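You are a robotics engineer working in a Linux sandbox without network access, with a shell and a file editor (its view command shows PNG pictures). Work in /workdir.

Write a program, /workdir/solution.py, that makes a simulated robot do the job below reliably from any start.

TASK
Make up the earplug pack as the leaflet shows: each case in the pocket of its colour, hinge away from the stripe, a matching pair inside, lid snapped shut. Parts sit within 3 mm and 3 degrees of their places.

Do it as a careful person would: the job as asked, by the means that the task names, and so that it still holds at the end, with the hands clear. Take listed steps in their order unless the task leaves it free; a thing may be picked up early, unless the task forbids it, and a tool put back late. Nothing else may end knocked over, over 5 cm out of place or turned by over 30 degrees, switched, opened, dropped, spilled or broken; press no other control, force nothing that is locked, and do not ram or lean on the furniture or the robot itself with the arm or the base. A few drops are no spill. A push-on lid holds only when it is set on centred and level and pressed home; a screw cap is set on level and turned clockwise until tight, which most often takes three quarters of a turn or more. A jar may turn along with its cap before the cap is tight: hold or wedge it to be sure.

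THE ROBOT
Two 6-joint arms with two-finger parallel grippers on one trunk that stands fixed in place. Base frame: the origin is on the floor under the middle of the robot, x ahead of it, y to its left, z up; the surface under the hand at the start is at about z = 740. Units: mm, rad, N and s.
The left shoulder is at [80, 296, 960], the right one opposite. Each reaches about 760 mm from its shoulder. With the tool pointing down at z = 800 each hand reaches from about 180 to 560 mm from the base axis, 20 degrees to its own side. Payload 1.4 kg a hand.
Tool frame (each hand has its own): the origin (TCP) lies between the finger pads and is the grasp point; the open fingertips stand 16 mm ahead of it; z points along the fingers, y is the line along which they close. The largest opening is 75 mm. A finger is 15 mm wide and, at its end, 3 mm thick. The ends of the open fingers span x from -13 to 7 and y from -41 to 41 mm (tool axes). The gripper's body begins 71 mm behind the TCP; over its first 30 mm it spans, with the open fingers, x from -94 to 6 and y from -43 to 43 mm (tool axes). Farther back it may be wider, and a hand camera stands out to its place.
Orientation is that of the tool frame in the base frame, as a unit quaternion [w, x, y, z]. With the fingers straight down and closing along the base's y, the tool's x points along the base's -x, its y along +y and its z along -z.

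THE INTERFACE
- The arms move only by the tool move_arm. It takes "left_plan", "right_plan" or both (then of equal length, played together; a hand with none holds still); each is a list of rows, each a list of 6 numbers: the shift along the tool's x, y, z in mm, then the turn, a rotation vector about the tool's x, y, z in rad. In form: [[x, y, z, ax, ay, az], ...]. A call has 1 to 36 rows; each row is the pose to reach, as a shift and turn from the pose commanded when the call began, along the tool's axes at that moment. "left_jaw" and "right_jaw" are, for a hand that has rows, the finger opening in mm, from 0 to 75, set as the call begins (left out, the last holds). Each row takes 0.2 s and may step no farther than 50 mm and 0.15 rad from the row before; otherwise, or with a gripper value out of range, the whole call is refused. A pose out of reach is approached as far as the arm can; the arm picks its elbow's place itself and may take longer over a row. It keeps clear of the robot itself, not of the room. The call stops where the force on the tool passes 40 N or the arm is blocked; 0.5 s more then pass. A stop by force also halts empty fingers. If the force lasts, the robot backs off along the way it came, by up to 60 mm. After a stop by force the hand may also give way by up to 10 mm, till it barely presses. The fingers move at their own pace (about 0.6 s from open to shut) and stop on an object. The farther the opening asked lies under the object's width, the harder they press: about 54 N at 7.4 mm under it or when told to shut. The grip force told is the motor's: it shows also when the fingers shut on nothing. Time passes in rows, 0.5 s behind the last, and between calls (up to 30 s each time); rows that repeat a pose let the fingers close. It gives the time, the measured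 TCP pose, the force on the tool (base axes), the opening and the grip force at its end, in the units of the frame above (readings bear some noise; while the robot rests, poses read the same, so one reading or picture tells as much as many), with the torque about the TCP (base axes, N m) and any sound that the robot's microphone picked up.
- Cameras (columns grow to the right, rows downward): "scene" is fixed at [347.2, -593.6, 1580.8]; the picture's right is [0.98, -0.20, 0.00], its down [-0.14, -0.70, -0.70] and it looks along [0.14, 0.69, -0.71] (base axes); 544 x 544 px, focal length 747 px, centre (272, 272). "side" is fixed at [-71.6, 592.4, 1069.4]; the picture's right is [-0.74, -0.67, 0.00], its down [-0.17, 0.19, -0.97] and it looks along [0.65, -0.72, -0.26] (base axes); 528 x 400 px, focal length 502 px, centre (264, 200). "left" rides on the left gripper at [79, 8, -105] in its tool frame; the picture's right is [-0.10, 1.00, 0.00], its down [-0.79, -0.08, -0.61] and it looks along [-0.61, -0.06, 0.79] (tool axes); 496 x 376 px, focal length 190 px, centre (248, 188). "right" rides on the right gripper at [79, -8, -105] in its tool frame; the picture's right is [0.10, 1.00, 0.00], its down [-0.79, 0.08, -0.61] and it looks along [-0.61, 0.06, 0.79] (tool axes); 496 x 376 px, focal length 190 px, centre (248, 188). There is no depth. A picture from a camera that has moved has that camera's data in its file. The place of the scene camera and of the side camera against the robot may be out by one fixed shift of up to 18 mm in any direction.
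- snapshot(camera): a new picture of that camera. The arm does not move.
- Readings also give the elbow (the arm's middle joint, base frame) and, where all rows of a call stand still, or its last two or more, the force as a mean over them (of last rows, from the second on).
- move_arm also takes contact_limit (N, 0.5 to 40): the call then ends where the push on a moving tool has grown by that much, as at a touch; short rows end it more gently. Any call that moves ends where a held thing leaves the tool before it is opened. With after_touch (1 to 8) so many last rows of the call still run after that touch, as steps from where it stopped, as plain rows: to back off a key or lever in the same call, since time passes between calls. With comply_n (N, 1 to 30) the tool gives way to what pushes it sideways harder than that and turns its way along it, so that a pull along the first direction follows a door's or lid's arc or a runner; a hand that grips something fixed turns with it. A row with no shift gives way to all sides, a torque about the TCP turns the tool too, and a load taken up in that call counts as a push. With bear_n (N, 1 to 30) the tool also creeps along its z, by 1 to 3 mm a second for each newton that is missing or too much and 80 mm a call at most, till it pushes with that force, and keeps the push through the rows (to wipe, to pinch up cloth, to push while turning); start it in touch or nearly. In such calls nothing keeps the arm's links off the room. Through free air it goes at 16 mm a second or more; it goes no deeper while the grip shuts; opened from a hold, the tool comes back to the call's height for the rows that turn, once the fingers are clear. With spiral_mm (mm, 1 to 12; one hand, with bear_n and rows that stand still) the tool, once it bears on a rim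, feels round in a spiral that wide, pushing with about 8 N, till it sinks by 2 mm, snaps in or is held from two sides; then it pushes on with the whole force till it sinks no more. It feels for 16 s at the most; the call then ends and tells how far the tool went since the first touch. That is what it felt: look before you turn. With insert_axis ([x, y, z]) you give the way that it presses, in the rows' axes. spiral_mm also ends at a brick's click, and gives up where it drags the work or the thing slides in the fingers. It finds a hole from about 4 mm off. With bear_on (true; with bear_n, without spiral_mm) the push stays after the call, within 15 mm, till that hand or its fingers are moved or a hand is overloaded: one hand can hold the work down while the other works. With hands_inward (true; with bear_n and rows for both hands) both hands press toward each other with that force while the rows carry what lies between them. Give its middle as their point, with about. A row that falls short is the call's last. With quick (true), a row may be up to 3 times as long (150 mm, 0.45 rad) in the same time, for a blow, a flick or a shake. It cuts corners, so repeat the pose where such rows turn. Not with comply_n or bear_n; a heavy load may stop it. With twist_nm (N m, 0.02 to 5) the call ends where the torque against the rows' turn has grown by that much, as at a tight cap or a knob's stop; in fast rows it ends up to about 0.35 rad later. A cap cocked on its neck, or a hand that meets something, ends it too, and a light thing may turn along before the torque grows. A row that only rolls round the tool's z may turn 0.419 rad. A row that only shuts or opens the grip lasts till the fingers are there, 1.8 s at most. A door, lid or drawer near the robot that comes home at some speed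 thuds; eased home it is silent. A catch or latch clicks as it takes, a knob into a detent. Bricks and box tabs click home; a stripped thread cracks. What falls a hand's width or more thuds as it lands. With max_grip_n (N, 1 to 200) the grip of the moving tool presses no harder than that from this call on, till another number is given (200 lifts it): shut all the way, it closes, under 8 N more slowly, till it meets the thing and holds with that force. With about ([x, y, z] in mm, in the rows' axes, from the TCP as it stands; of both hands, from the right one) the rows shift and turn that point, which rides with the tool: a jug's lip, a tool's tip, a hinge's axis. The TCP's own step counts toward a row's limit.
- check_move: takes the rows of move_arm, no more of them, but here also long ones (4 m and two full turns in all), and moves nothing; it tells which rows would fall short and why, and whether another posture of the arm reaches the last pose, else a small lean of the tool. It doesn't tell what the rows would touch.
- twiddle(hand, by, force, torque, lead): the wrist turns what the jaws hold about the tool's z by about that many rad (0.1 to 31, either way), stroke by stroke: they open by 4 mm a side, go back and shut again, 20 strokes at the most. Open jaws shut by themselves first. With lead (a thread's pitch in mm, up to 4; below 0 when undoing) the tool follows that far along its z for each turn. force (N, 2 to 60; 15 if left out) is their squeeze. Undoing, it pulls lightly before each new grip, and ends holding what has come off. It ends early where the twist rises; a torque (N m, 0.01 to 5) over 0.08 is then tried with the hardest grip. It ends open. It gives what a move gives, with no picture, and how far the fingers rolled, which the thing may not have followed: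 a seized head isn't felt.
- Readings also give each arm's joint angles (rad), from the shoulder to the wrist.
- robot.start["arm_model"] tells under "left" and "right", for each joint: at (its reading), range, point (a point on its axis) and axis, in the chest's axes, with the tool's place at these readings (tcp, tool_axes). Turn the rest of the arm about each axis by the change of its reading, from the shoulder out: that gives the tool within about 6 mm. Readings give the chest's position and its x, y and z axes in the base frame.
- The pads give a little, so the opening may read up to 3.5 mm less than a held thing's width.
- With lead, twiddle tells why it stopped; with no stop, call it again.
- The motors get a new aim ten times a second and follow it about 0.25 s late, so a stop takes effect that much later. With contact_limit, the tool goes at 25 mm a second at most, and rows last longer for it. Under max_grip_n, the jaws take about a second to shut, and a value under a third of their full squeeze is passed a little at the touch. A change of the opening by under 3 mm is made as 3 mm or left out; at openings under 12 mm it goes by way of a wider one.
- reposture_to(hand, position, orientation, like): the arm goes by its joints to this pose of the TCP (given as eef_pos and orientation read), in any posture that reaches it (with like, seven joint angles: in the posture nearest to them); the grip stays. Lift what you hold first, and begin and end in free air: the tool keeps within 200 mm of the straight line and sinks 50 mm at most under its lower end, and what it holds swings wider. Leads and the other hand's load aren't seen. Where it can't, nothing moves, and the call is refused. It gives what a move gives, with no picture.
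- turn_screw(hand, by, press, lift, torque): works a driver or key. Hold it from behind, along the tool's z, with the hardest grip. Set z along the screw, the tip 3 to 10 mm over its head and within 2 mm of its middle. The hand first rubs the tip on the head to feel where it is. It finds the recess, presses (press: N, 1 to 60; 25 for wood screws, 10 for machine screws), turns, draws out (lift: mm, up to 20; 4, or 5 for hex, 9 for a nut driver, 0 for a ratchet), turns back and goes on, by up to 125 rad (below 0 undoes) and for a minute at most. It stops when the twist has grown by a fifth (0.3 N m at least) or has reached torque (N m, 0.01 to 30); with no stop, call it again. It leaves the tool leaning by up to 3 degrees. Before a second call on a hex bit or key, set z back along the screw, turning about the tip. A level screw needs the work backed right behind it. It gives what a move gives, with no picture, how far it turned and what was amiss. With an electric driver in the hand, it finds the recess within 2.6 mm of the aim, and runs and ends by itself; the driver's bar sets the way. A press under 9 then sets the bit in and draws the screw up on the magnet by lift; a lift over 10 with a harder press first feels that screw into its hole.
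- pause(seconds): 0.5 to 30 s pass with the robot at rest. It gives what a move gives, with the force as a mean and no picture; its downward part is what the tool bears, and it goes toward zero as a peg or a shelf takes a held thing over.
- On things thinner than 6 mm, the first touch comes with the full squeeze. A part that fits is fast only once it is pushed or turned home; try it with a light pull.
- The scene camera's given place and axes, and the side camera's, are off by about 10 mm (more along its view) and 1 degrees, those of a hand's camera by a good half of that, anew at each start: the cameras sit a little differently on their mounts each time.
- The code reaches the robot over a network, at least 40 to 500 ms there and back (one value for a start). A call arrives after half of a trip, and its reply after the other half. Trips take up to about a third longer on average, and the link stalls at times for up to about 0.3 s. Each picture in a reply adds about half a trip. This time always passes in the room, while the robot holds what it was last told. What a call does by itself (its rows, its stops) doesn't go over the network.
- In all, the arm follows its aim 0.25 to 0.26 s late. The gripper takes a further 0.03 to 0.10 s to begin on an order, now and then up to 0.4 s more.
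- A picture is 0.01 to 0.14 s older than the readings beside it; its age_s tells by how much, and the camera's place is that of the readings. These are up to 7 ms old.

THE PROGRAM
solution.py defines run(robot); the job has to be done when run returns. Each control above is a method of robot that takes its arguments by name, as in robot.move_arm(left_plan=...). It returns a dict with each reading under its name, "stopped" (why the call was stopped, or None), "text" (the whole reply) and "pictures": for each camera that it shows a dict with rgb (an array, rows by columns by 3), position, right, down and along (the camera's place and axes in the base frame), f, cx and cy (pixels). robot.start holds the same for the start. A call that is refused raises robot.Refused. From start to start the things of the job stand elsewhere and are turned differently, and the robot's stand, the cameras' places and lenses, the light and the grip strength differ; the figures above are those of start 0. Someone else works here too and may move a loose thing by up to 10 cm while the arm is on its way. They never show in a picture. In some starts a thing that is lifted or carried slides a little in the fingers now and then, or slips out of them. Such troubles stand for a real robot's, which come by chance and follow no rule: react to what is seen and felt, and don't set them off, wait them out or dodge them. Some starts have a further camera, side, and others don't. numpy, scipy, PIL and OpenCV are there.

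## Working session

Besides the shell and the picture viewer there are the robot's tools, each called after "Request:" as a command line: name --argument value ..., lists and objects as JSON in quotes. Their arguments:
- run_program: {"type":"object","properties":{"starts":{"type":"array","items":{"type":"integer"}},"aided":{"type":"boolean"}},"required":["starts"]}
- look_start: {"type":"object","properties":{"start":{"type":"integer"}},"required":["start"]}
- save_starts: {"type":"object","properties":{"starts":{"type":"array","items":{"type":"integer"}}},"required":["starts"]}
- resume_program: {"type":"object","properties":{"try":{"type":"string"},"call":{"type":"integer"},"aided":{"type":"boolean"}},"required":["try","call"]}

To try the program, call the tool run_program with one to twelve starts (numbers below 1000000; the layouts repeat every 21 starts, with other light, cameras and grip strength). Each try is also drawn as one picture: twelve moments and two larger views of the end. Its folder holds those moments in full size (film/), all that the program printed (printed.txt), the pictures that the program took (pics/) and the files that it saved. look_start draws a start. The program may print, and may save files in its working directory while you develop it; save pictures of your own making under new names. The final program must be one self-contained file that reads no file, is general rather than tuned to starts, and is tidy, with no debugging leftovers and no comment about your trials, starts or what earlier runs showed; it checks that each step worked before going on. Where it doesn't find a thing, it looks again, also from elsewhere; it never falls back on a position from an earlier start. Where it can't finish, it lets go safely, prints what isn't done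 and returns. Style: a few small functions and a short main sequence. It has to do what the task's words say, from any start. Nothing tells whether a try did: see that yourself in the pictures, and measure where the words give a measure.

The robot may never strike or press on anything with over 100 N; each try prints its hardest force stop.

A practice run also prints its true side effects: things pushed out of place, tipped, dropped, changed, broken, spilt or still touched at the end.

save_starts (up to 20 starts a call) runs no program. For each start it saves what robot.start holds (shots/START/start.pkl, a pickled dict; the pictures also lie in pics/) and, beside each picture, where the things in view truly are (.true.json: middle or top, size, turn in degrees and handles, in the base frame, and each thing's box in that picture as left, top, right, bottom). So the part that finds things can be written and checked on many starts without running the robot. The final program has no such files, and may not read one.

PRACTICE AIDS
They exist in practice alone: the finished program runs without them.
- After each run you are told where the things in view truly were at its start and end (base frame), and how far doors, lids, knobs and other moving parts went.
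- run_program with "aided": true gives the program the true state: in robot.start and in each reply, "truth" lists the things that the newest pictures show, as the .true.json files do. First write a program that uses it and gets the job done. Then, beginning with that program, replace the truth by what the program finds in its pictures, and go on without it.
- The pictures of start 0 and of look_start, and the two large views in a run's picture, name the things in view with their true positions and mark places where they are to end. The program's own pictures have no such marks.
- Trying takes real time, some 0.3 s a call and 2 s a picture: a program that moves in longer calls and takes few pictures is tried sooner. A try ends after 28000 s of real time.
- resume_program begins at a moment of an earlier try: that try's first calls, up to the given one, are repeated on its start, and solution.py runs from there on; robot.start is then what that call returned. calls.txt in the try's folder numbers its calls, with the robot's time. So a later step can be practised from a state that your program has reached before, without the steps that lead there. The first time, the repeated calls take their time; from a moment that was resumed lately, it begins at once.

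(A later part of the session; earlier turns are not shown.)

```bash
cd /workdir && cat p1_geom.py p2_shapes.py p3_view.py
```

```text
"""Makes up the earplug pack: cases into their pockets, a pair of plugs into each, lids shut."""
from contextlib import suppress
from copy import copy
from dataclasses import dataclass, replace
from itertools import product

import cv2
import numpy as np
from scipy.spatial.transform import Rotation

cv2.setNumThreads(1)

# ---------------------------------------------------------------- poses (4 x 4 matrices, mm)


def turn(vector):
    return Rotation.from_rotvec(vector).as_matrix()


def turn_vector(matrix):
    return Rotation.from_matrix(matrix[:3, :3]).as_rotvec()


def pose(position=(0, 0, 0), axes=np.eye(3)):
    result = np.eye(4)
    result[:3, :3], result[:3, 3] = axes, position
    return result


def step_pose(step):
    """The pose that a shift and a rotation vector lead to."""
    return pose(step[:3], turn(step[3:6]))


def flat_pose(x, y, z, yaw=0.0):
    return pose((x, y, z), turn([0, 0, yaw]))


def inverse(frame):
    return pose(-frame[:3, :3].T @ frame[:3, 3], frame[:3, :3].T)


def apply(frame, points):
    return np.asarray(points, float) @ frame[:3, :3].T + frame[:3, 3]


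def shifted(frame, shift):
    return pose(frame[:3, 3] + shift, frame[:3, :3])


def at_height(frame, z):
    return shifted(frame, [0, 0, z - frame[2, 3]])


def yaw_of(frame):
    """The heading of a frame, judged by its y axis."""
    return np.arctan2(-frame[0, 1], frame[1, 1])


def hand_axes(lean, yaw=0.0, roll=0.0):
    """Fingers down and closing along y, leant outward, rolled about x and turned about z."""
    return turn([0, 0, yaw]) @ turn([roll, 0, 0]) @ turn([0, -lean, 0]) @ np.diag([-1.0, 1, -1])



# ---------------------------------------------------------------- shapes
# The board's frame has its origin in the middle of the board's top, with x towards the leaflet.
# A case has its origin under its middle and its hinge at +x; a plug has its tip at +x.

COLOURS = ("red", "yellow", "green", "blue")
BOARD_HEIGHT, TABLE = 751.0, -11.0
BOARD_HALF = np.array([109.3, 278.9])
TRAY_X, TRAY_HALF, TRAY_TOP = 30.0, np.array([33.25, 114.2]), 7.8
POCKET_X, POCKET_YS, POCKET_FLOOR = 35.0, (82.5, 27.5, -27.5, -82.5), 3.5
STRIPE_X = 5.9
STANDS = np.array([(-72.0, side * (60.0 + 48 * k)) for side in (1, -1) for k in range(4)])
STAND_TOP, PLUG_ON_STAND, PLUG_RADIUS = 10.9, 14.5, 5.7
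CASE_HALF, CASE_HEIGHT, CASE_FLOOR, LID_DEPTH = 17.5, 10.3, 2.4, 5.7
HINGE = np.array([17.9, 0, CASE_HEIGHT])
LID_OPEN = np.radians(146.8)


def oblong(half_x, half_y, z, pieces=(1, 1)):
    """The corners of a level rectangle, clockwise from above, with its sides cut into pieces."""
    ends = np.array([(-half_x, -half_y, z), (-half_x, half_y, z), (half_x, half_y, z), (half_x, -half_y, z)])
    return np.vstack([np.linspace(ends[k - 1], ends[k], pieces[(k + 1) % 2], endpoint=False) for k in range(4)])


def rounded_square(half, radius, z):
    angles = np.radians([90 * quarter + 30 * k for quarter in range(4) for k in range(4)])
    centres = (half - radius) * np.repeat([(1, 1), (-1, 1), (-1, -1), (1, -1)], 4, axis=0)
    return np.column_stack([centres + radius * np.column_stack([np.cos(angles), np.sin(angles)]), np.full(16, z)])


def fixture_shape():
    """The board, tray, stripes and plug stands: corners, edges, what lies inside those, stands."""
    loops = [(oblong(*BOARD_HALF, 0, (14, 6)) - [0.4, 0, 0], "wood"),
             (oblong(*TRAY_HALF, TRAY_TOP, (6, 2)) + [TRAY_X, 0, 0], "white")]
    loops += [(oblong(4.97, 16.95, TRAY_TOP + 0.1) + [STRIPE_X, y, 0], "paint") for y in POCKET_YS]
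    corners, edges, inside = [], [], []
    for loop, material in loops:
        numbers = len(corners) + np.arange(len(loop))
        edges += zip(numbers, np.roll(numbers, -1))
        inside += [material] * len(loop)
        corners += list(loop)
    stands = len(corners) + np.arange(8 * len(STANDS)).reshape(-1, 8)
    for x, y in STANDS:
        corners += list(np.vstack([oblong(6.8, 9.3, z) for z in (0, STAND_TOP)]) + [x - 2.6, y, 0])
    return np.array(corners), np.array(edges), np.array(inside), stands


FIXTURE, FIXTURE_EDGES, FIXTURE_INSIDE, STAND_PARTS = fixture_shape()
TRAY_PART = np.unique(FIXTURE_EDGES[FIXTURE_INSIDE != "wood"])

# The coloured core of a case (its rims are nearly clear), then the lines where its light floors end.
CASE_BODY = np.vstack([rounded_square(16.9, 6.4, 1.5), rounded_square(15.6, 4.6, 11.3),
                       [(-17.5, -11, 10.25), (-17.5, 11, 10.25), (16.2, 9, 2), (16.2, -9, 2)]])
CASE_LID = np.vstack([rounded_square(17.1, 6.6, CASE_HEIGHT), rounded_square(17.1, 7.2, CASE_HEIGHT + 4.8),
                      [(-15.85, 9, CASE_HEIGHT + 5.5), (-15.85, -9, CASE_HEIGHT + 5.5)]])
CASE_LINES = np.array([(32, 33), (34, 35), (68, 69)])
PLUG = np.array([(x, radius * np.cos(angle), radius * np.sin(angle)) for angle in np.arange(16) * np.pi / 8
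                 for x, radius in ((-12.1, 4.4), (-10.5, 5.9), (-3.5, 5.6), (2.1, 5.3), (9.2, 4.3), (10.9, 2.9))])

# A finger's outline in the tool's frame: down its outer edge, over the tip and up its far edge.
FINGER = np.array([(6, 15.8, -32), (6, 11.6, -22), (6, 7.4, -12), (6, 5.3, -1), (6, 4.0, 6), (6, 2.8, 13), (6, 1.95, 16),
                   (6, 0, 16), (-5.2, 0, 16), (-10.8, 0, 10), (-17.1, 0, 3), (-22.5, 0, -5), (-37.5, 0, -28)]) + [0, 0.4, 0]
FINGER_ROOT = np.array([(6, 0, -12), (6, 7.8, -12), (-27, 0, -12), (6, 27, -55), (6, 0, -55), (-60, 0, -55)])
PALM = np.array([(x, y, z) for x in (-94, 6) for y in (-65, 65) for z in (-50, -75)])
FINGERTIP = np.array([6.0, 0, 16])


def both_fingers(corners, opening):
    finger = corners + [0, opening / 2, 0]
    return finger * [1, -1, 1], finger[::-1]


@dataclass(eq=False)
class Thing:
    """A case or a plug, and its pose on the board."""
    kind: str
    colour: str
    pose: np.ndarray
    lid: float = LID_OPEN
    lost: bool = False
    placed: bool = False

    def __str__(self):
        return f"{self.colour} {self.kind}"

    def parts(self):
        return [np.arange(96)] if self.kind == "plug" else [np.arange(32), np.arange(36, 68)]

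    def corners(self, lid_change=0.0):
        if self.kind == "plug":
            return PLUG
        return np.vstack([CASE_BODY, (CASE_LID - HINGE) @ turn([0, self.lid + lid_change, 0]).T + HINGE])


class Scene:
    """What is known of the board: its things, its pockets' colours, and how its tray has shifted."""

    def __init__(self):
        self.cases = {colour: Thing("case", colour, pose(), lost=True) for colour in COLOURS}
        self.plugs = {colour: [Thing("plug", colour, pose(), lost=True) for _ in range(2)] for colour in COLOURS}
        self.things = list(self.cases.values()) + sum(self.plugs.values(), [])
        self.pocket_ys, self.tray = {}, pose()

    def known(self, but=None):
        return [thing for thing in self.things if not thing.lost and thing is not but]

    def pocket(self, colour):
        return self.tray @ flat_pose(POCKET_X, self.pocket_ys[colour], POCKET_FLOOR)

# ---------------------------------------------------------------- pictures and outline fitting

TINTS = {"red": (3.0, 1.5), "yellow": (-1.5, -3.0), "green": (-3.5, -2.0), "blue": (-1.5, 2.5)}


def ramp(value, low, high):
    return np.clip((value - low) / (high - low), 0, 1)


class View:
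    """A picture, its camera's pose, and how much each pixel looks like each material."""

    def __init__(self, picture):
        self.rgb = picture["rgb"].astype(np.float32)
        self.focal = picture["f"]
        self.centre = np.array([picture["cx"], picture["cy"]]) - 0.5
        axes = np.column_stack([picture[name] for name in ("right", "down", "along")])
        self.camera = pose(picture["position"], Rotation.from_matrix(axes).as_matrix())
        self.hidden = np.zeros(self.rgb.shape[:2], np.uint8)
        soft = cv2.GaussianBlur(self.rgb, (0, 0), 0.7) + 3
        warm, cold = np.log(soft[..., 0] / soft[..., 1]), np.log(soft[..., 2] / soft[..., 1])
        light = soft.max(axis=2)
        lit = ramp(light, 10, 18)
        self.looks = {
            "red": ramp(warm, 0.6, 0.9) * ramp(cold, -1.3, -1.0) * lit,
            "yellow": ramp(cold, -0.8, -1.15) * ramp(warm, -0.1, 0.1) * ramp(warm, 0.85, 0.65) * lit,
            "green": ramp(warm, -0.1, -0.45) * ramp(cold, 0.0, -0.2) * lit,
            "blue": ramp(cold, -0.05, 0.25) * ramp(warm, 0.1, -0.1) * lit,
            "wood": ramp(warm - cold, 0.42, 0.6) * ramp(warm, 0.0, 0.12) * ramp(warm, 0.7, 0.55)
            * ramp(cold, -1.1, -0.85) * ramp(light, 20, 45),
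            "white": ramp(np.hypot(warm - 0.1, cold + 0.15), 0.36, 0.22) * ramp(light, 35, 80),
            "dark": ramp(light, 85, 50),
            "light": 2.5 * np.log(light),
        }
        self.looks["paint"] = np.max([self.looks[colour] for colour in COLOURS], axis=0)
        for colour, (by_warm, by_cold) in TINTS.items():
            self.looks[colour + " tint"] = by_warm * warm + by_cold * cold

    def project(self, points):
        """Pixels of points given in the camera's frame."""
        return self.centre + self.focal * points[..., :2] / np.maximum(points[..., 2:], 5.0)

    def pixels(self, points):
        return self.project(apply(inverse(self.camera), points))

    def on_plane(self, pixels, height):
        """Where the rays of these pixels meet a level plane."""
        rays = np.insert((np.asarray(pixels) - self.centre) / self.focal, 2, 1.0, axis=-1)
        rays = rays @ self.camera[:3, :3].T
        return self.camera[:3, 3] + rays * (height - self.camera[2, 3]) / np.minimum(rays[..., 2:], -1e-3)

    def shows(self, pixels):
        return sample(1 - self.hidden, pixels, cv2.INTER_NEAREST) > 0

    def cover(self, mask, points, margin):
        """Marks the outline of a convex body (camera frame) in a mask."""
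        hull = np.round(cv2.convexHull(self.project(points).astype(np.float32))).astype(np.int32)
        cv2.fillConvexPoly(mask, hull, 1)
        if margin:
            cv2.polylines(mask, [hull], True, 1, 2 * margin)


def sample(image, pixels, how=cv2.INTER_LINEAR):
    spots = np.asarray(pixels, np.float32)
    values = cv2.remap(image, spots.reshape(len(spots), -1, 2), None, how)
    return values.reshape(spots.shape[:-1] + image.shape[2:])


def edge_points(view, corners, edges, spacing=3.0):
    """Spreads points over edges (pairs of corner numbers, the inside on their right in the picture).

    Gives each point's edge and its share of the way along it."""
    first, last = corners[edges[:, 0]], corners[edges[:, 1]]
    counts = np.ceil(np.linalg.norm(view.project(last) - view.project(first), axis=1) / spacing)
    counts = np.clip(counts, 1, 40).astype(int)
    which = np.repeat(np.arange(len(edges)), counts)
    rank = np.arange(len(which)) - np.repeat(np.cumsum(counts) - counts, counts)
    ahead = np.minimum(first[which, 2], last[which, 2]) > 15
    return which[ahead], ((rank + 0.5) / counts[which])[ahead]


def find_edges(view, pixels, normals, inside, reach):
    """Seeks, along each normal, the edge at which the given material ends: its offset and trust."""
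    steps = np.arange(-2 * reach - 6, 2 * reach + 7) / 2
    spots = pixels[:, None] + steps[:, None] * normals[:, None]
    along = 0.8 * normals[:, None, ::-1] * [1, -1]
    colour = sum(sample(view.rgb, spots + k * along) for k in (-1, 0, 1)) / 3
    look = np.zeros(spots.shape[:2])
    for name in set(inside):
        look[inside == name] = sample(view.looks[name], spots[inside == name])
    count = len(steps) - 12

    def at(values, *shifts):
        return sum(values[:, 6 + k:6 + k + count] for k in shifts) / len(shifts)

    within, beyond = at(colour, -3, -4), at(colour, 3, 4)
    change = at(colour, 1, 2) - at(colour, -1, -2)
    strength = np.linalg.norm(change / (within + beyond + 24), axis=2)
    darker = ramp(within.sum(axis=2) / (beyond.sum(axis=2) + 1), 1.3, 1.9) * np.isin(inside, ("wood", "white"))[:, None]
    ends = at(look, -3, -4, -5) - at(look, 3, 4, 5) * (1 - darker)
    seen = view.shows(spots)
    score = ends * np.sqrt(ramp(strength, 0.03, 0.5)) * (at(seen * 1.0, -4, 0, 4) == 1)
    best = np.argmax(score * (1 - 0.4 * (steps[6:-6] / reach) ** 2), axis=1)
    rows = np.arange(len(pixels))[:, None]
    near = colour[rows, best[:, None] + np.arange(2, 11)]
    span = near[:, -2:].mean(axis=1) - near[:, :2].mean(axis=1)
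    slope = np.maximum(np.einsum("nkc,nc->nk", np.diff(near, axis=1), span), 0) ** 2 + 1e-9
    fine = slope @ (np.arange(8) - 3.5) / slope.sum(axis=1) / 2
    return steps[6:-6][best] + fine, ramp(score[rows[:, 0], best], 0.12, 0.5)


class Outline:
    """Points on the edges that a model shows in a view."""

    def __init__(self, view, corners, edges, inside, keep=None):
        which, share = edge_points(view, corners, edges)
        self.view, self.edges, self.share, self.inside = view, edges[which], share[:, None], inside[which]
        self.pixels = self.place(corners)
        ends = view.project(corners[self.edges])
        way = ends[:, 1] - ends[:, 0]
        self.normals = way[:, ::-1] * [1, -1] / (np.linalg.norm(way, axis=1, keepdims=True) + 1e-9)
        if len(which):
            good = view.shows(self.pixels) & (keep(self.pixels, which) if keep else True)
            for name in ("edges", "share", "inside", "pixels", "normals"):
                setattr(self, name, getattr(self, name)[good])

    def place(self, corners):
        return self.view.project(corners[self.edges[:, 0]] * (1 - self.share) + corners[self.edges[:, 1]] * self.share)

    def best_shift(self, reach):
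        """The shift in the picture that best brings the outline onto its materials' borders."""
        steps = np.arange(-reach, reach + 1, 2.0)
        shifts = np.stack(np.meshgrid(steps, steps), axis=-1).reshape(-1, 2)
        score = np.zeros(len(shifts))
        for name in set(self.inside) - {"light"}:
            chosen = np.flatnonzero(self.inside == name)[::2]
            spots, out = self.pixels[chosen] + shifts[:, None], 2.5 * self.normals[chosen]
            look = self.view.looks[name.split()[0]]
            gain = (sample(look, spots - out) - sample(look, spots + out)) * self.view.shows(spots + out)
            score += gain.sum(axis=1) * (2 if name == "paint" else 1)
        return shifts[np.argmax(score * (1 - 0.1 * (shifts ** 2).sum(axis=1) / reach ** 2))]


def fit(models, spread, reaches, search=0):
    """Fits numbers to the outlines seen. A model is (view, corners(numbers), outline(corners)).

    The numbers start at zero and are held there by their spread. Gives them, the share of the
    outline that was found, and their remaining covariance."""
    spread = np.asarray(spread, float)
    numbers, share, information = np.zeros(len(spread)), 0.0, np.diag(spread ** -2.0)
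    for reach in ([None] if search else []) + list(reaches):
        slopes, gaps, trusts, worths = [], [], [], []
        for view, corners, outline_of in models:
            outline = outline_of(corners(numbers))
            if len(outline.pixels) < 4:
                continue
            if reach is None:
                gap, trust = outline.normals @ outline.best_shift(search), np.ones(len(outline.pixels))
            else:
                gap, trust = find_edges(view, outline.pixels, outline.normals, outline.inside, reach)
            moved = [outline.place(corners(numbers + nudge)) - outline.pixels for nudge in np.diag(spread * 0.01)]
            slopes.append(np.einsum("knc,nc->nk", moved, outline.normals) / (spread * 0.01))
            gaps.append(gap), trusts.append(trust)
            worths.append(np.where(outline.inside == "light", 6.0 if (reach or 9) < 5 else 0.0, 1.0))
        if not gaps:
            return numbers, 0.0, np.diag(spread ** 2)
        slope, gap, trust = np.vstack(slopes), np.concatenate(gaps), np.concatenate(trusts)
        change, scale = np.zeros(len(spread)), max(0.4, (reach or 20) / 4)
        for widen in (4, 2, 1, 1):
            miss = gap - slope @ change
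            weight = trust * np.concatenate(worths) / (1 + (miss / (widen * scale)) ** 2) ** 2 / (2 * scale) ** 2
            information = slope.T * weight @ slope + np.diag(spread ** -2.0)
            change = np.linalg.solve(information, slope.T * weight @ gap - numbers / spread ** 2)
        numbers = numbers + change
        share = float(np.mean((trust > 0.3) & (np.abs(gap - slope @ change) < 1.0)))
    return numbers, share, np.linalg.inv(information)


def hull_edges(view, corners, numbers):
    hull = numbers[cv2.convexHull(view.project(corners[numbers]).astype(np.float32), returnPoints=False)[:, 0]]
    return np.column_stack([hull, np.roll(hull, -1)])


def body_outline(view, corners, parts, material, lines=()):
    """The outline of a body made of convex parts (lists of corner numbers), and its light borders."""
    hulls = [hull_edges(view, corners, part) for part in parts]
    owner = np.concatenate([np.full(len(hull), k) for k, hull in enumerate(hulls)] + [np.full(len(lines), -1)])

    def outermost(pixels, which):
        good = np.ones(len(pixels), bool)
        for k, part in enumerate(parts if len(parts) > 1 else []):
            mask = np.zeros_like(view.hidden)
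            view.cover(mask, corners[part], 2)
            good &= np.isin(owner[which], (k, -1)) | (sample(mask, pixels, cv2.INTER_NEAREST) == 0)
        return good

    return Outline(view, corners, np.vstack(hulls + list(lines)), np.where(owner < 0, "light", material), outermost)
```

```bash
cd /workdir && cat p4_find.py p5_arm.py
```

```text
# ---------------------------------------------------------------- finding things in a picture

GOOD_MATCH, CLEAR_MATCH = 0.57, 0.7


def hide_hand(view, mount, opening):
    to_camera = inverse(mount)
    for part in both_fingers(FINGER[2:-1], opening) + both_fingers(FINGER_ROOT, opening) + (PALM,):
        view.cover(view.hidden, apply(to_camera, part), 1)


def with_things_hidden(view, things):
    result = copy(view)
    result.hidden = view.hidden.copy()
    for thing in things:
        corners = apply(inverse(view.camera) @ thing.pose, thing.corners())
        for part in thing.parts() if corners[:, 2].min() > 20 else []:
            view.cover(result.hidden, corners[part], 1)
    return result


def fit_mount(mount, shots):
    """Corrects the camera's pose on the hand by the fingers, seen in (view, opening) shots."""
    steps = np.column_stack([np.arange(len(FINGER) - 1), np.arange(1, len(FINGER))])
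    edges = np.vstack([steps, steps + len(FINGER)])

    def model(view, opening):
        fingers = np.vstack(both_fingers(FINGER, opening))
        return (view, lambda numbers: apply(inverse(mount @ step_pose(numbers)), fingers),
                lambda corners: Outline(view, corners, edges, np.full(len(edges), "dark")))

    numbers, share, _ = fit([model(*shot) for shot in shots], [5, 5, 8, 0.008, 0.008, 0.008], [8, 6, 4, 3, 2], 20)
    return mount @ step_pose(numbers), share


def board_pattern(x, y):
    """How much wood, and how much paint, speaks for the board at these points of its frame."""
    def within(centre_x, centre_y, half):
        return (np.abs(x - centre_x) < half[0]) & (np.abs(y - centre_y) < half[1])

    wood = 2.0 * within(0, 0, BOARD_HALF) - within(0, 0, BOARD_HALF + 30) - 4.0 * within(TRAY_X, 0, TRAY_HALF)
    paint = sum(6.0 * within(STRIPE_X, pocket_y, (9, 20)) for pocket_y in POCKET_YS)
    return wood, paint


def rough_board_pose(view):
    """Where the board lies in the frame that the view's camera is given in."""
    cell = 5.0
    xs, ys = np.arange(0, 1000, cell), np.arange(-750, 750, cell)
    points = np.stack(np.meshgrid(xs, ys, [BOARD_HEIGHT], indexing="ij"), axis=-1)[:, :, 0]
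    pixels = view.pixels(points)
    seen = view.shows(pixels) & (apply(inverse(view.camera), points)[..., 2] > 50)
    maps = [(2 * sample(view.looks["wood"], pixels) - 1) * seen, sample(view.looks["paint"], pixels) * seen]
    x, y = np.meshgrid(np.arange(-54, 55) * cell, np.arange(-70, 71) * cell, indexing="ij")
    found = []
    for yaw in np.radians(np.arange(-30, 31, 3)):
        pattern = board_pattern(x * np.cos(yaw) + y * np.sin(yaw), y * np.cos(yaw) - x * np.sin(yaw))
        score = sum(cv2.matchTemplate(layer, weights.astype(np.float32), cv2.TM_CCORR) for layer, weights in zip(maps, pattern))
        row, column = np.unravel_index(np.argmax(score), score.shape)
        found.append((score.max(), xs[row + 54], ys[column + 70], yaw))
    _, x, y, yaw = max(found)
    return flat_pose(x, y, BOARD_HEIGHT, yaw)


def tray_step(numbers):
    return flat_pose(numbers[0], numbers[1], 0, numbers[2])


def fit_camera(view, tray, root, doubt):
    """Fits six numbers for the camera (root makes a step of them) and three for the tray's shift."""
    def corners_for(numbers):
        corners = FIXTURE.copy()
        corners[TRAY_PART] = apply(tray @ tray_step(numbers[6:]), corners[TRAY_PART])
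        return apply(inverse(view.camera @ step_pose(root @ numbers[:6])), corners)

    def outline_of(corners):
        stands = [hull_edges(view, corners, part)[:, ::-1] for part in STAND_PARTS if corners[part, 2].min() > 20]
        edges = np.vstack([FIXTURE_EDGES] + stands)
        return Outline(view, corners, edges, np.append(FIXTURE_INSIDE, ["wood"] * (len(edges) - len(FIXTURE_EDGES))))

    reaches = [reach for reach in (14, 10, 8, 6) if reach < 2 * doubt] + [5, 3, 2]
    return fit([(view, corners_for, outline_of)], [1] * 6 + [0.3, 0.3, 0.002], reaches, 30 if doubt > 6 else 0)


def overlap(view, thing):
    """The share of a thing's outline that its colour fills, less the share that spills round it."""
    corners = apply(inverse(view.camera) @ thing.pose, thing.corners())
    if corners[:, 2].min() < 20:
        return 0.0
    inner, outer = np.zeros_like(view.hidden), np.zeros_like(view.hidden)
    for part in thing.parts():
        view.cover(inner, corners[part], 0)
        view.cover(outer, corners[part], 4)
    look, seen = view.looks[thing.colour], view.hidden == 0
    inside, around = (inner > 0) & seen, (outer > inner) & seen
    return float((look[inside].sum() - look[around].sum()) / max(inside.sum(), 30))


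def fit_thing(views, thing, spread, search=0):
    """Fits a thing's pose and lid; spread tells how far each may be off. Gives it and its share."""
    def model(view):
        start = inverse(view.camera) @ thing.pose
        x, y, z = inverse(start)[:3, 3]
        from_front = thing.kind == "case" and -x > abs(y) and z > 0.35 * np.hypot(x, y)
        lines = CASE_LINES[:3 if thing.lid > 2 else 2 if thing.lid > 1.2 else 0] if from_front else []
        return (view, lambda numbers: apply(start @ step_pose(numbers), thing.corners(numbers[6])),
                lambda corners: body_outline(view, corners, thing.parts(), thing.colour + " tint", lines))

    reaches = [6, 4, 3, 2] if search else [4, 3, 2]
    numbers, share, _ = fit([model(view) for view in views], np.maximum(spread, 1e-4), reaches, search)
    return replace(thing, pose=thing.pose @ step_pose(numbers), lid=thing.lid + numbers[6]), share


def rest_height(kind, x, y):
    """The height of the origin of a thing that lies at this place."""
    lift = PLUG_RADIUS if kind == "plug" else 0.0
    to_pocket = max(abs(x - POCKET_X), min(abs(y - pocket_y) for pocket_y in POCKET_YS))
    if kind == "plug" and np.all(np.abs(STANDS - [x, y]) < [10, 8], axis=1).any():
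        return PLUG_ON_STAND
    if to_pocket < (14 if kind == "plug" else 2.5):
        return POCKET_FLOOR + (CASE_FLOOR + lift if kind == "plug" else 0)
    if np.all(np.abs([x - TRAY_X, y]) < TRAY_HALF):
        return TRAY_TOP + lift
    return lift + (0.0 if np.all(np.abs([x, y]) < BOARD_HALF) else TABLE)


def fit_lying(view, thing, search=0):
    """Fits a thing that lies level. Gives it and how well it matches the picture."""
    thing, share = fit_thing([view], thing, [6, 6, 0, 0, 0, 0.2, 0.005], search)
    return thing, (2 * share + overlap(view, thing)) / 3


def guesses(view, kind, colour, pixel):
    """Ways in which a thing could lie so that the middle of its colour shows at a pixel."""
    middle = np.array([17.0, 0, 10] if kind == "case" else [-1.0, 0, 0])
    places = [(*STANDS[0],), (POCKET_X, POCKET_YS[0]), (STRIPE_X, 0), (-50, 0), (-200, 0)]
    for height, yaw in product({rest_height(kind, *place) for place in places}, np.radians(np.arange(0, 360, 20))):
        x, y, _ = view.on_plane(pixel, height + middle[2]) - turn([0, 0, yaw]) @ middle
        if rest_height(kind, x, y) == height:
            yield Thing(kind, colour, flat_pose(x, y, height, yaw))


def on_stand(thing):
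    return thing.pose[2, 3] > STAND_TOP and np.abs(STANDS - thing.pose[:2, 3]).max(axis=1).min() < 2.5 and abs(yaw_of(thing.pose)) < 0.3


def spot_things(view, kind, colour):
    """All things of a kind and colour that a view shows, each with how well it matches."""
    mask = (view.looks[colour] > 0.4) & (view.hidden == 0)
    mask = cv2.morphologyEx(mask.astype(np.uint8), cv2.MORPH_CLOSE, np.ones((3, 3)))
    _, _, sizes, middles = cv2.connectedComponentsWithStats(mask)
    smallest, largest = (700, 4000) if kind == "case" else (50, 520)
    found = []
    for size, pixel in zip(sizes[1:, cv2.CC_STAT_AREA], middles[1:]):
        point = view.on_plane(pixel, TRAY_TOP)
        area = size * (apply(inverse(view.camera), point)[2] / view.focal) ** 2
        on_stripe = abs(point[0] - STRIPE_X) < 4 and min(abs(point[1] - y) for y in POCKET_YS) < 6
        if smallest < area < largest and -220 < point[0] < 135 and abs(point[1] - view.camera[1, 3]) < 170 and not on_stripe:
            ranked = sorted(guesses(view, kind, colour, pixel), key=lambda guess: -overlap(view, guess))
            fits = [fit_lying(view, guess) for guess in ranked[:4]]
            found += sorted(fits, key=lambda fitted: -fitted[1] - 0.15 * on_stand(fitted[0]))[:1]
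    return found


def sight(view, thing, scene):
    """Finds a thing in a view, at its last place or else anywhere. Tells whether it is there."""
    view = with_things_hidden(view, [other for other in scene.known(but=thing) if other.colour == thing.colour])
    found = [] if thing.lost else [fit_lying(view, thing)]
    if not found or found[0][1] < CLEAR_MATCH:
        found += spot_things(view, thing.kind, thing.colour)
    best, match = max(found + [(thing, 0.0)], key=lambda fitted: fitted[1])
    thing.pose, thing.lost = best.pose if match > GOOD_MATCH else thing.pose, match <= GOOD_MATCH
    return not thing.lost


def stripes_in(view):
    """The pockets whose stripes a view shows, by colour."""
    found = {}
    for y, colour in product(POCKET_YS, COLOURS):
        pixels = view.pixels([(STRIPE_X, y + shift, TRAY_TOP) for shift in np.linspace(-12, 12, 9)])
        if np.mean(sample(view.looks[colour], pixels) * view.shows(pixels)) > 0.5:
            found[colour] = y
    return found


def plugs_in(view, pocket):
    """How far to the left of a case's middle each plug in it lies, told by the plug's dark grooves."""
    ys = np.arange(-15, 15.1, 0.5)
    spots = np.stack(np.meshgrid(np.arange(-9, 14, 0.5), ys, [CASE_FLOOR + 1.5 * PLUG_RADIUS], indexing="ij"), axis=-1)
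    light = np.log(sample(view.rgb.max(axis=2), view.pixels(apply(pocket, spots[:, :, 0]))) + 3)
    grooves = cv2.morphologyEx(cv2.GaussianBlur(light, (0, 0), 1), cv2.MORPH_BLACKHAT, np.ones((11, 1)))
    score = np.convolve(grooves.mean(axis=0), np.ones(15) / 15, "same") * (np.abs(ys) < 12)
    least, found = max(0.045, score.max() / 2.5), []
    while score.max() > least:
        found.append(ys[np.argmax(score)])
        score[np.abs(ys - found[-1]) < 10] = 0
    return found


# ---------------------------------------------------------------- the arms

JOINTS = [0, 1, 3, 4, 5, 6]
# How far each joint trails its command, when turning backward and forward.
FRICTION = np.array([(6.8, 32.5, 16, 15.5, 12, 11.5), (7.4, 25, 13, 13.5, 14, 12)]) * 1e-3
SCATTER = np.array([2, 4.5, 9, 5.5, 2, 2]) * 1e-3  # how far from its goal a joint that has moved comes to rest
STIFFNESS = np.array([80, 80, 80, 20, 20, 10]) * 1e3  # N mm per rad
SHOULDER = np.eye(6)[1]
JOINT_DOUBT, BOARD_DOUBT = [0.015, 0.02, 0.02, 0.05, 0.05, 0.05], [30, 30, 8, 0.015, 0.015, 0.06]


class Trouble(Exception):
    """A step did not work out."""


def difference(target, frame):
    """The shift and the rotation vector that lead from a frame to a target."""
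    return np.append(target[:3, 3] - frame[:3, 3], turn_vector(target[:3, :3] @ frame[:3, :3].T))


def moved_by(frame, change):
    return pose(frame[:3, 3] + change[:3], turn(change[3:]) @ frame[:3, :3])


class Chain:
    """An arm's kinematics in the base frame."""

    def __init__(self, model, chest):
        self.home, self.limits = np.array(model["at"])[JOINTS], np.array(model["range"])[JOINTS]
        self.limits[2, 0] = 0.3
        self.points = np.array(model["point"])[JOINTS] + chest
        self.axes = np.array(model["axis"])[JOINTS]
        self.axes /= np.linalg.norm(self.axes, axis=1, keepdims=True)
        self.end = pose(np.add(model["tcp"], chest), Rotation.from_matrix(np.transpose(model["tool_axes"])).as_matrix())

    def tool(self, joints):
        return self.tool_and_slopes(joints)[0]

    def tool_and_slopes(self, joints):
        frame, axes, points = np.eye(4), [], []
        for axis, point, rotation in zip(self.axes, self.points, turn(self.axes * (joints - self.home)[:, None])):
            axes.append(frame[:3, :3] @ axis), points.append(apply(frame, point))
            frame = frame @ pose(point - rotation @ point, rotation)
        tool = frame @ self.end
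        return tool, np.hstack([np.cross(axes, tool[:3, 3] - points), axes]).T

    def load(self, joints):
        """The joints' friction against its usual size: the shoulder's grows with the wrist's reach."""
        lifts = self.tool_and_slopes(joints)[1][2]
        return 1 + SHOULDER * (lifts[3] - lifts[1] - 450) / 490

    def solve(self, target, joints):
        """The joint angles for a pose, sought from the given ones, and how far they miss it."""
        weights = np.array([1, 1, 1, 200, 200, 200.0])
        for _ in range(30):
            tool, slopes = self.tool_and_slopes(joints)
            miss, slopes = difference(target, tool) * weights, slopes * weights[:, None]
            if np.linalg.norm(miss) < 0.02:
                break
            step = np.linalg.solve(slopes.T @ slopes + 4 * np.eye(6), slopes.T @ miss)
            joints = np.clip(joints + step * min(1, 0.4 / np.abs(step).max()), *self.limits.T)
        return joints, np.linalg.norm(miss)


class Arm:
    """One arm, steered by where its fingertips truly are on the board.

    A Kalman filter learns the errors of the joint readings and of the board's pose from each
    picture of the hand's camera."""

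    def __init__(self, robot, side, scene):
        self.robot, self.side, self.scene, self.reading = robot, side, scene, robot.start
        self.friction, self.parked, self.sees_board, self.clicks = FRICTION.copy(), False, False, 0
        self.sign = 1 if side == "left" else -1
        self.chain = Chain(robot.start["arm_model"][side], robot.start["chest position"])
        self.aim = self.chain.tool(self.joints)
        camera = View(robot.start["pictures"][side]).camera
        self.mount, self.tool_from_camera = inverse(self.aim) @ camera, apply(inverse(camera), robot.start[side + "_eef_pos"])
        self.board, self.errors, self.residue = np.eye(4), np.zeros(12), np.zeros(6)
        self.doubt = np.diag(JOINT_DOUBT + BOARD_DOUBT) ** 2

    @property
    def joints(self):
        return np.array(self.reading[self.side + "_joint angles"])[JOINTS]

    @property
    def opening(self):
        return self.reading[self.side + "_gripper_width"]

    @property
    def tips(self):
        """The frame between the fingertips' lowest corners, on the board."""
        return moved_by(self.tips_for(self.joints, self.errors), self.residue)

    def tips_for(self, joints, errors):
        return inverse(self.board @ step_pose(errors[6:])) @ self.chain.tool(joints + errors[:6]) @ pose(FINGERTIP)

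    def joints_for(self, tips, near):
        tool = self.board @ step_pose(self.errors[6:]) @ moved_by(tips, -self.residue) @ pose(-FINGERTIP)
        joints, miss = self.chain.solve(tool, near + self.errors[:6])
        return joints - self.errors[:6], miss

    def slopes(self, joints):
        """How the fingertips' frame shifts and turns with each joint."""
        here = self.tips_for(joints, self.errors)
        return np.column_stack([difference(self.tips_for(joints + nudge, self.errors), here) for nudge in np.eye(6) * 1e-4]) * 1e4

    def reaches(self, tips, straightest_elbow=0.62):
        joints, miss = self.joints_for(tips, np.array([0, 0.6, 1.5, 0.7, 1.57, 0]))
        room = np.minimum(joints - self.chain.limits[:, 0], self.chain.limits[:, 1] - joints)
        return miss < 0.5 and room.min() > 0.05 and joints[2] > straightest_elbow

    def note(self, reading):
        self.reading = reading
        self.clicks += "click" in str(reading.get("heard"))

    def play(self, commands, opening=None, **options):
        """Sends rows of joint commands, as the poses that they stand for."""
        poses = [self.aim]
        for command in commands:
            last, target = poses[-1], self.chain.tool(np.clip(command, *self.chain.limits.T))
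            change = difference(target, last)
            count = int(max(np.linalg.norm(change[:3]) / 48, np.linalg.norm(change[3:]) / 0.145)) + 1
            poses += [moved_by(last, change * (k + 1) / count) for k in range(count)]
        if opening is not None:
            options[self.side + "_jaw"] = float(np.clip(opening, 0, 75))
        for first in range(1, len(poses), 36):
            rows = poses[first:first + 36]
            steps = [inverse(self.aim) @ target for target in rows]
            options[self.side + "_plan"] = [[*step[:3, 3], *turn_vector(step)] for step in steps]
            self.parked = False
            self.note(self.robot.move_arm(**options))
            self.aim = self.chain.tool(self.joints) if self.reading["stopped"] else rows[-1]
            if self.reading["stopped"]:
                raise Trouble(f"the {self.side} arm stopped: {self.reading['stopped']}")

    def follow(self, path, touching=False, **options):
        """Runs along joint angles, leading each moving joint by what friction holds it back."""
        path = np.vstack([self.joints, path])
        ways = np.clip(np.diff(path, axis=0) / 0.0003, -1, 1)
        lead = ways * np.where(ways > 0, self.friction[1], self.friction[0]) * [self.chain.load(joints) for joints in path[1:]]
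        rows = path[1:] + lead
        self.play([path[0] + 0.8 * lead[0], *rows, rows[-1], rows[-1], path[-1]], **options)
        short = np.clip((path[-1] - self.joints) * ways[-1], -0.008, 0.008) * (np.abs(ways[-1]) == 1) * (not touching)
        self.friction[(ways[-1] > 0) * 1, np.arange(6)] += 0.35 * short
        self.friction = np.clip(self.friction, 0.6 * FRICTION, 1.5 * FRICTION)

    def trace(self, poses, **options):
        """Takes the fingertips through poses that lie close together."""
        joints, path = self.joints, []
        for target in poses:
            joints, miss = self.joints_for(target, joints)
            path.append(joints)
        if miss > 3:
            raise Trouble(f"the {self.side} arm can't reach there")
        self.follow(path, **options)

    def go(self, target, pace=20.0, **options):
        """Takes the fingertips to a pose along a straight line, at about pace mm a row."""
        change = difference(target, self.tips)
        count = int(np.clip(max(np.linalg.norm(change[:3]) / pace, np.linalg.norm(change[3:]) / 0.05) + 1, 2, 32))
        shares = (1 - np.cos(np.linspace(0, np.pi, count + 1)[1:])) / 2
        self.trace([moved_by(self.tips, change * share) for share in shares], **options)

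    def nudge(self, change, weights):
        """Makes a small change of pose with just those joints whose scatter is worth it."""
        slopes, wanted = weights @ self.slopes(self.joints), weights @ change
        choices = []
        for used in list(product((0, 1), repeat=6))[1:]:
            part = slopes * used
            step = np.linalg.solve(part.T @ part + 400 * np.eye(6), part.T @ wanted)
            choices.append((np.sum((wanted - part @ step) ** 2) + 0.4 * np.sum((SCATTER * part) ** 2), step))
        step = min(choices, key=lambda choice: choice[0])[1]
        self.follow(self.joints + np.outer([0.5, 1], step))

    def swing(self, joints):
        """How the fingertips' frame changes with each millimetre that the shoulder alone raises it."""
        change = self.slopes(joints) @ SHOULDER
        return change / change[2]

    def lower(self, depth):
        """Lowers the fingertips by the shoulder alone, so that the other joints add no scatter."""
        step = -depth * SHOULDER / (self.slopes(self.joints)[2] @ SHOULDER)
        count = int(abs(depth) / 3) + 1
        self.follow(self.joints + np.outer(np.arange(1, count + 1) / count, step), touching=True)

    def press(self, force):
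        """Presses straight down on what the fingertips touch, then eases off."""
        strain = self.slopes(self.joints)[2] * -force / STIFFNESS
        self.play(self.joints + np.outer([0.25, 0.5, 0.7, 0.85, 1, 1, 1, 0.7, 0.35, 0], strain))

    def set_fingers(self, opening, rows=3, **options):
        self.play([self.joints] * rows, opening, **options)

    def snapshot(self):
        """Takes a picture that goes with the readings: where the arm has crept on, both are taken anew."""
        for _ in range(3):
            view = View(self.robot.snapshot(camera=self.side)["pictures"][self.side])
            if np.linalg.norm(apply(view.camera, self.tool_from_camera) - self.reading[self.side + "_eef_pos"]) < 1.8:
                break
            self.note(self.robot.pause(seconds=0.5))
        return view

    def camera_for(self, errors):
        return self.tips_for(self.joints, errors) @ pose(-FINGERTIP) @ self.mount

    def find_mount(self):
        """Finds the camera's place on the hand from the fingers, seen at two openings."""
        shots = [(self.snapshot(), self.opening)]
        self.set_fingers(75)
        mount, share = fit_mount(self.mount, shots + [(self.snapshot(), self.opening)])
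        if share < 0.4:
            raise Trouble(f"the {self.side} camera doesn't find the fingers")
        self.mount = mount

    def find_board(self):
        """Finds the board afresh, wherever it lies in the camera's view."""
        self.board, self.errors[6:], self.residue = np.eye(4), 0, np.zeros(6)
        self.doubt = np.diag(JOINT_DOUBT + BOARD_DOUBT) ** 2
        view = self.snapshot()
        hide_hand(view, self.mount, self.opening)
        view.camera = self.camera_for(self.errors)
        self.board = rough_board_pose(view)
        return self.look(view)

    def look(self, view=None):
        """Takes a picture and finds the hand's place from it. Gives it, placed on the board."""
        view = view or self.snapshot()
        hide_hand(view, self.mount, self.opening)
        view.camera = self.camera_for(self.errors)
        steps = [inverse(view.camera) @ self.camera_for(self.errors + nudge) for nudge in np.eye(12) * 1e-4]
        slopes = np.array([[*step[:3, 3], *turn_vector(step)] for step in steps]).T * 1e4
        passing = slopes[:, :6] @ slopes[:, :6].T * 1.2e-3 ** 2 + np.diag([0.4, 0.4, 0.4, 0.002, 0.002, 0.002]) ** 2
        root = np.linalg.cholesky(slopes @ self.doubt @ slopes.T + passing)
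        doubt = 3 * np.linalg.norm(root * np.array([1.5, 1.5, 0.5, 190, 190, 100])[:, None]) / np.sqrt(2)
        numbers, share, remaining = fit_camera(with_things_hidden(view, self.scene.known()), self.scene.tray, root, doubt)
        self.sees_board = share > 0.45
        if not self.sees_board:
            raise Trouble(f"the {self.side} camera doesn't find the board")
        self.scene.tray = self.scene.tray @ tray_step(numbers[6:])
        numbers, remaining = numbers[:6], remaining[:6, :6]
        gain = self.doubt @ slopes.T @ np.linalg.inv(root).T
        self.errors = self.errors + gain @ numbers
        self.doubt = self.doubt - gain @ (np.eye(6) - remaining) @ gain.T + np.diag([4e-4] * 6 + [0.1] * 3 + [0] * 3) ** 2
        view.camera = view.camera @ step_pose(root @ numbers)
        self.residue = difference(view.camera @ inverse(self.mount) @ pose(FINGERTIP), self.tips_for(self.joints, self.errors))
        return view
```

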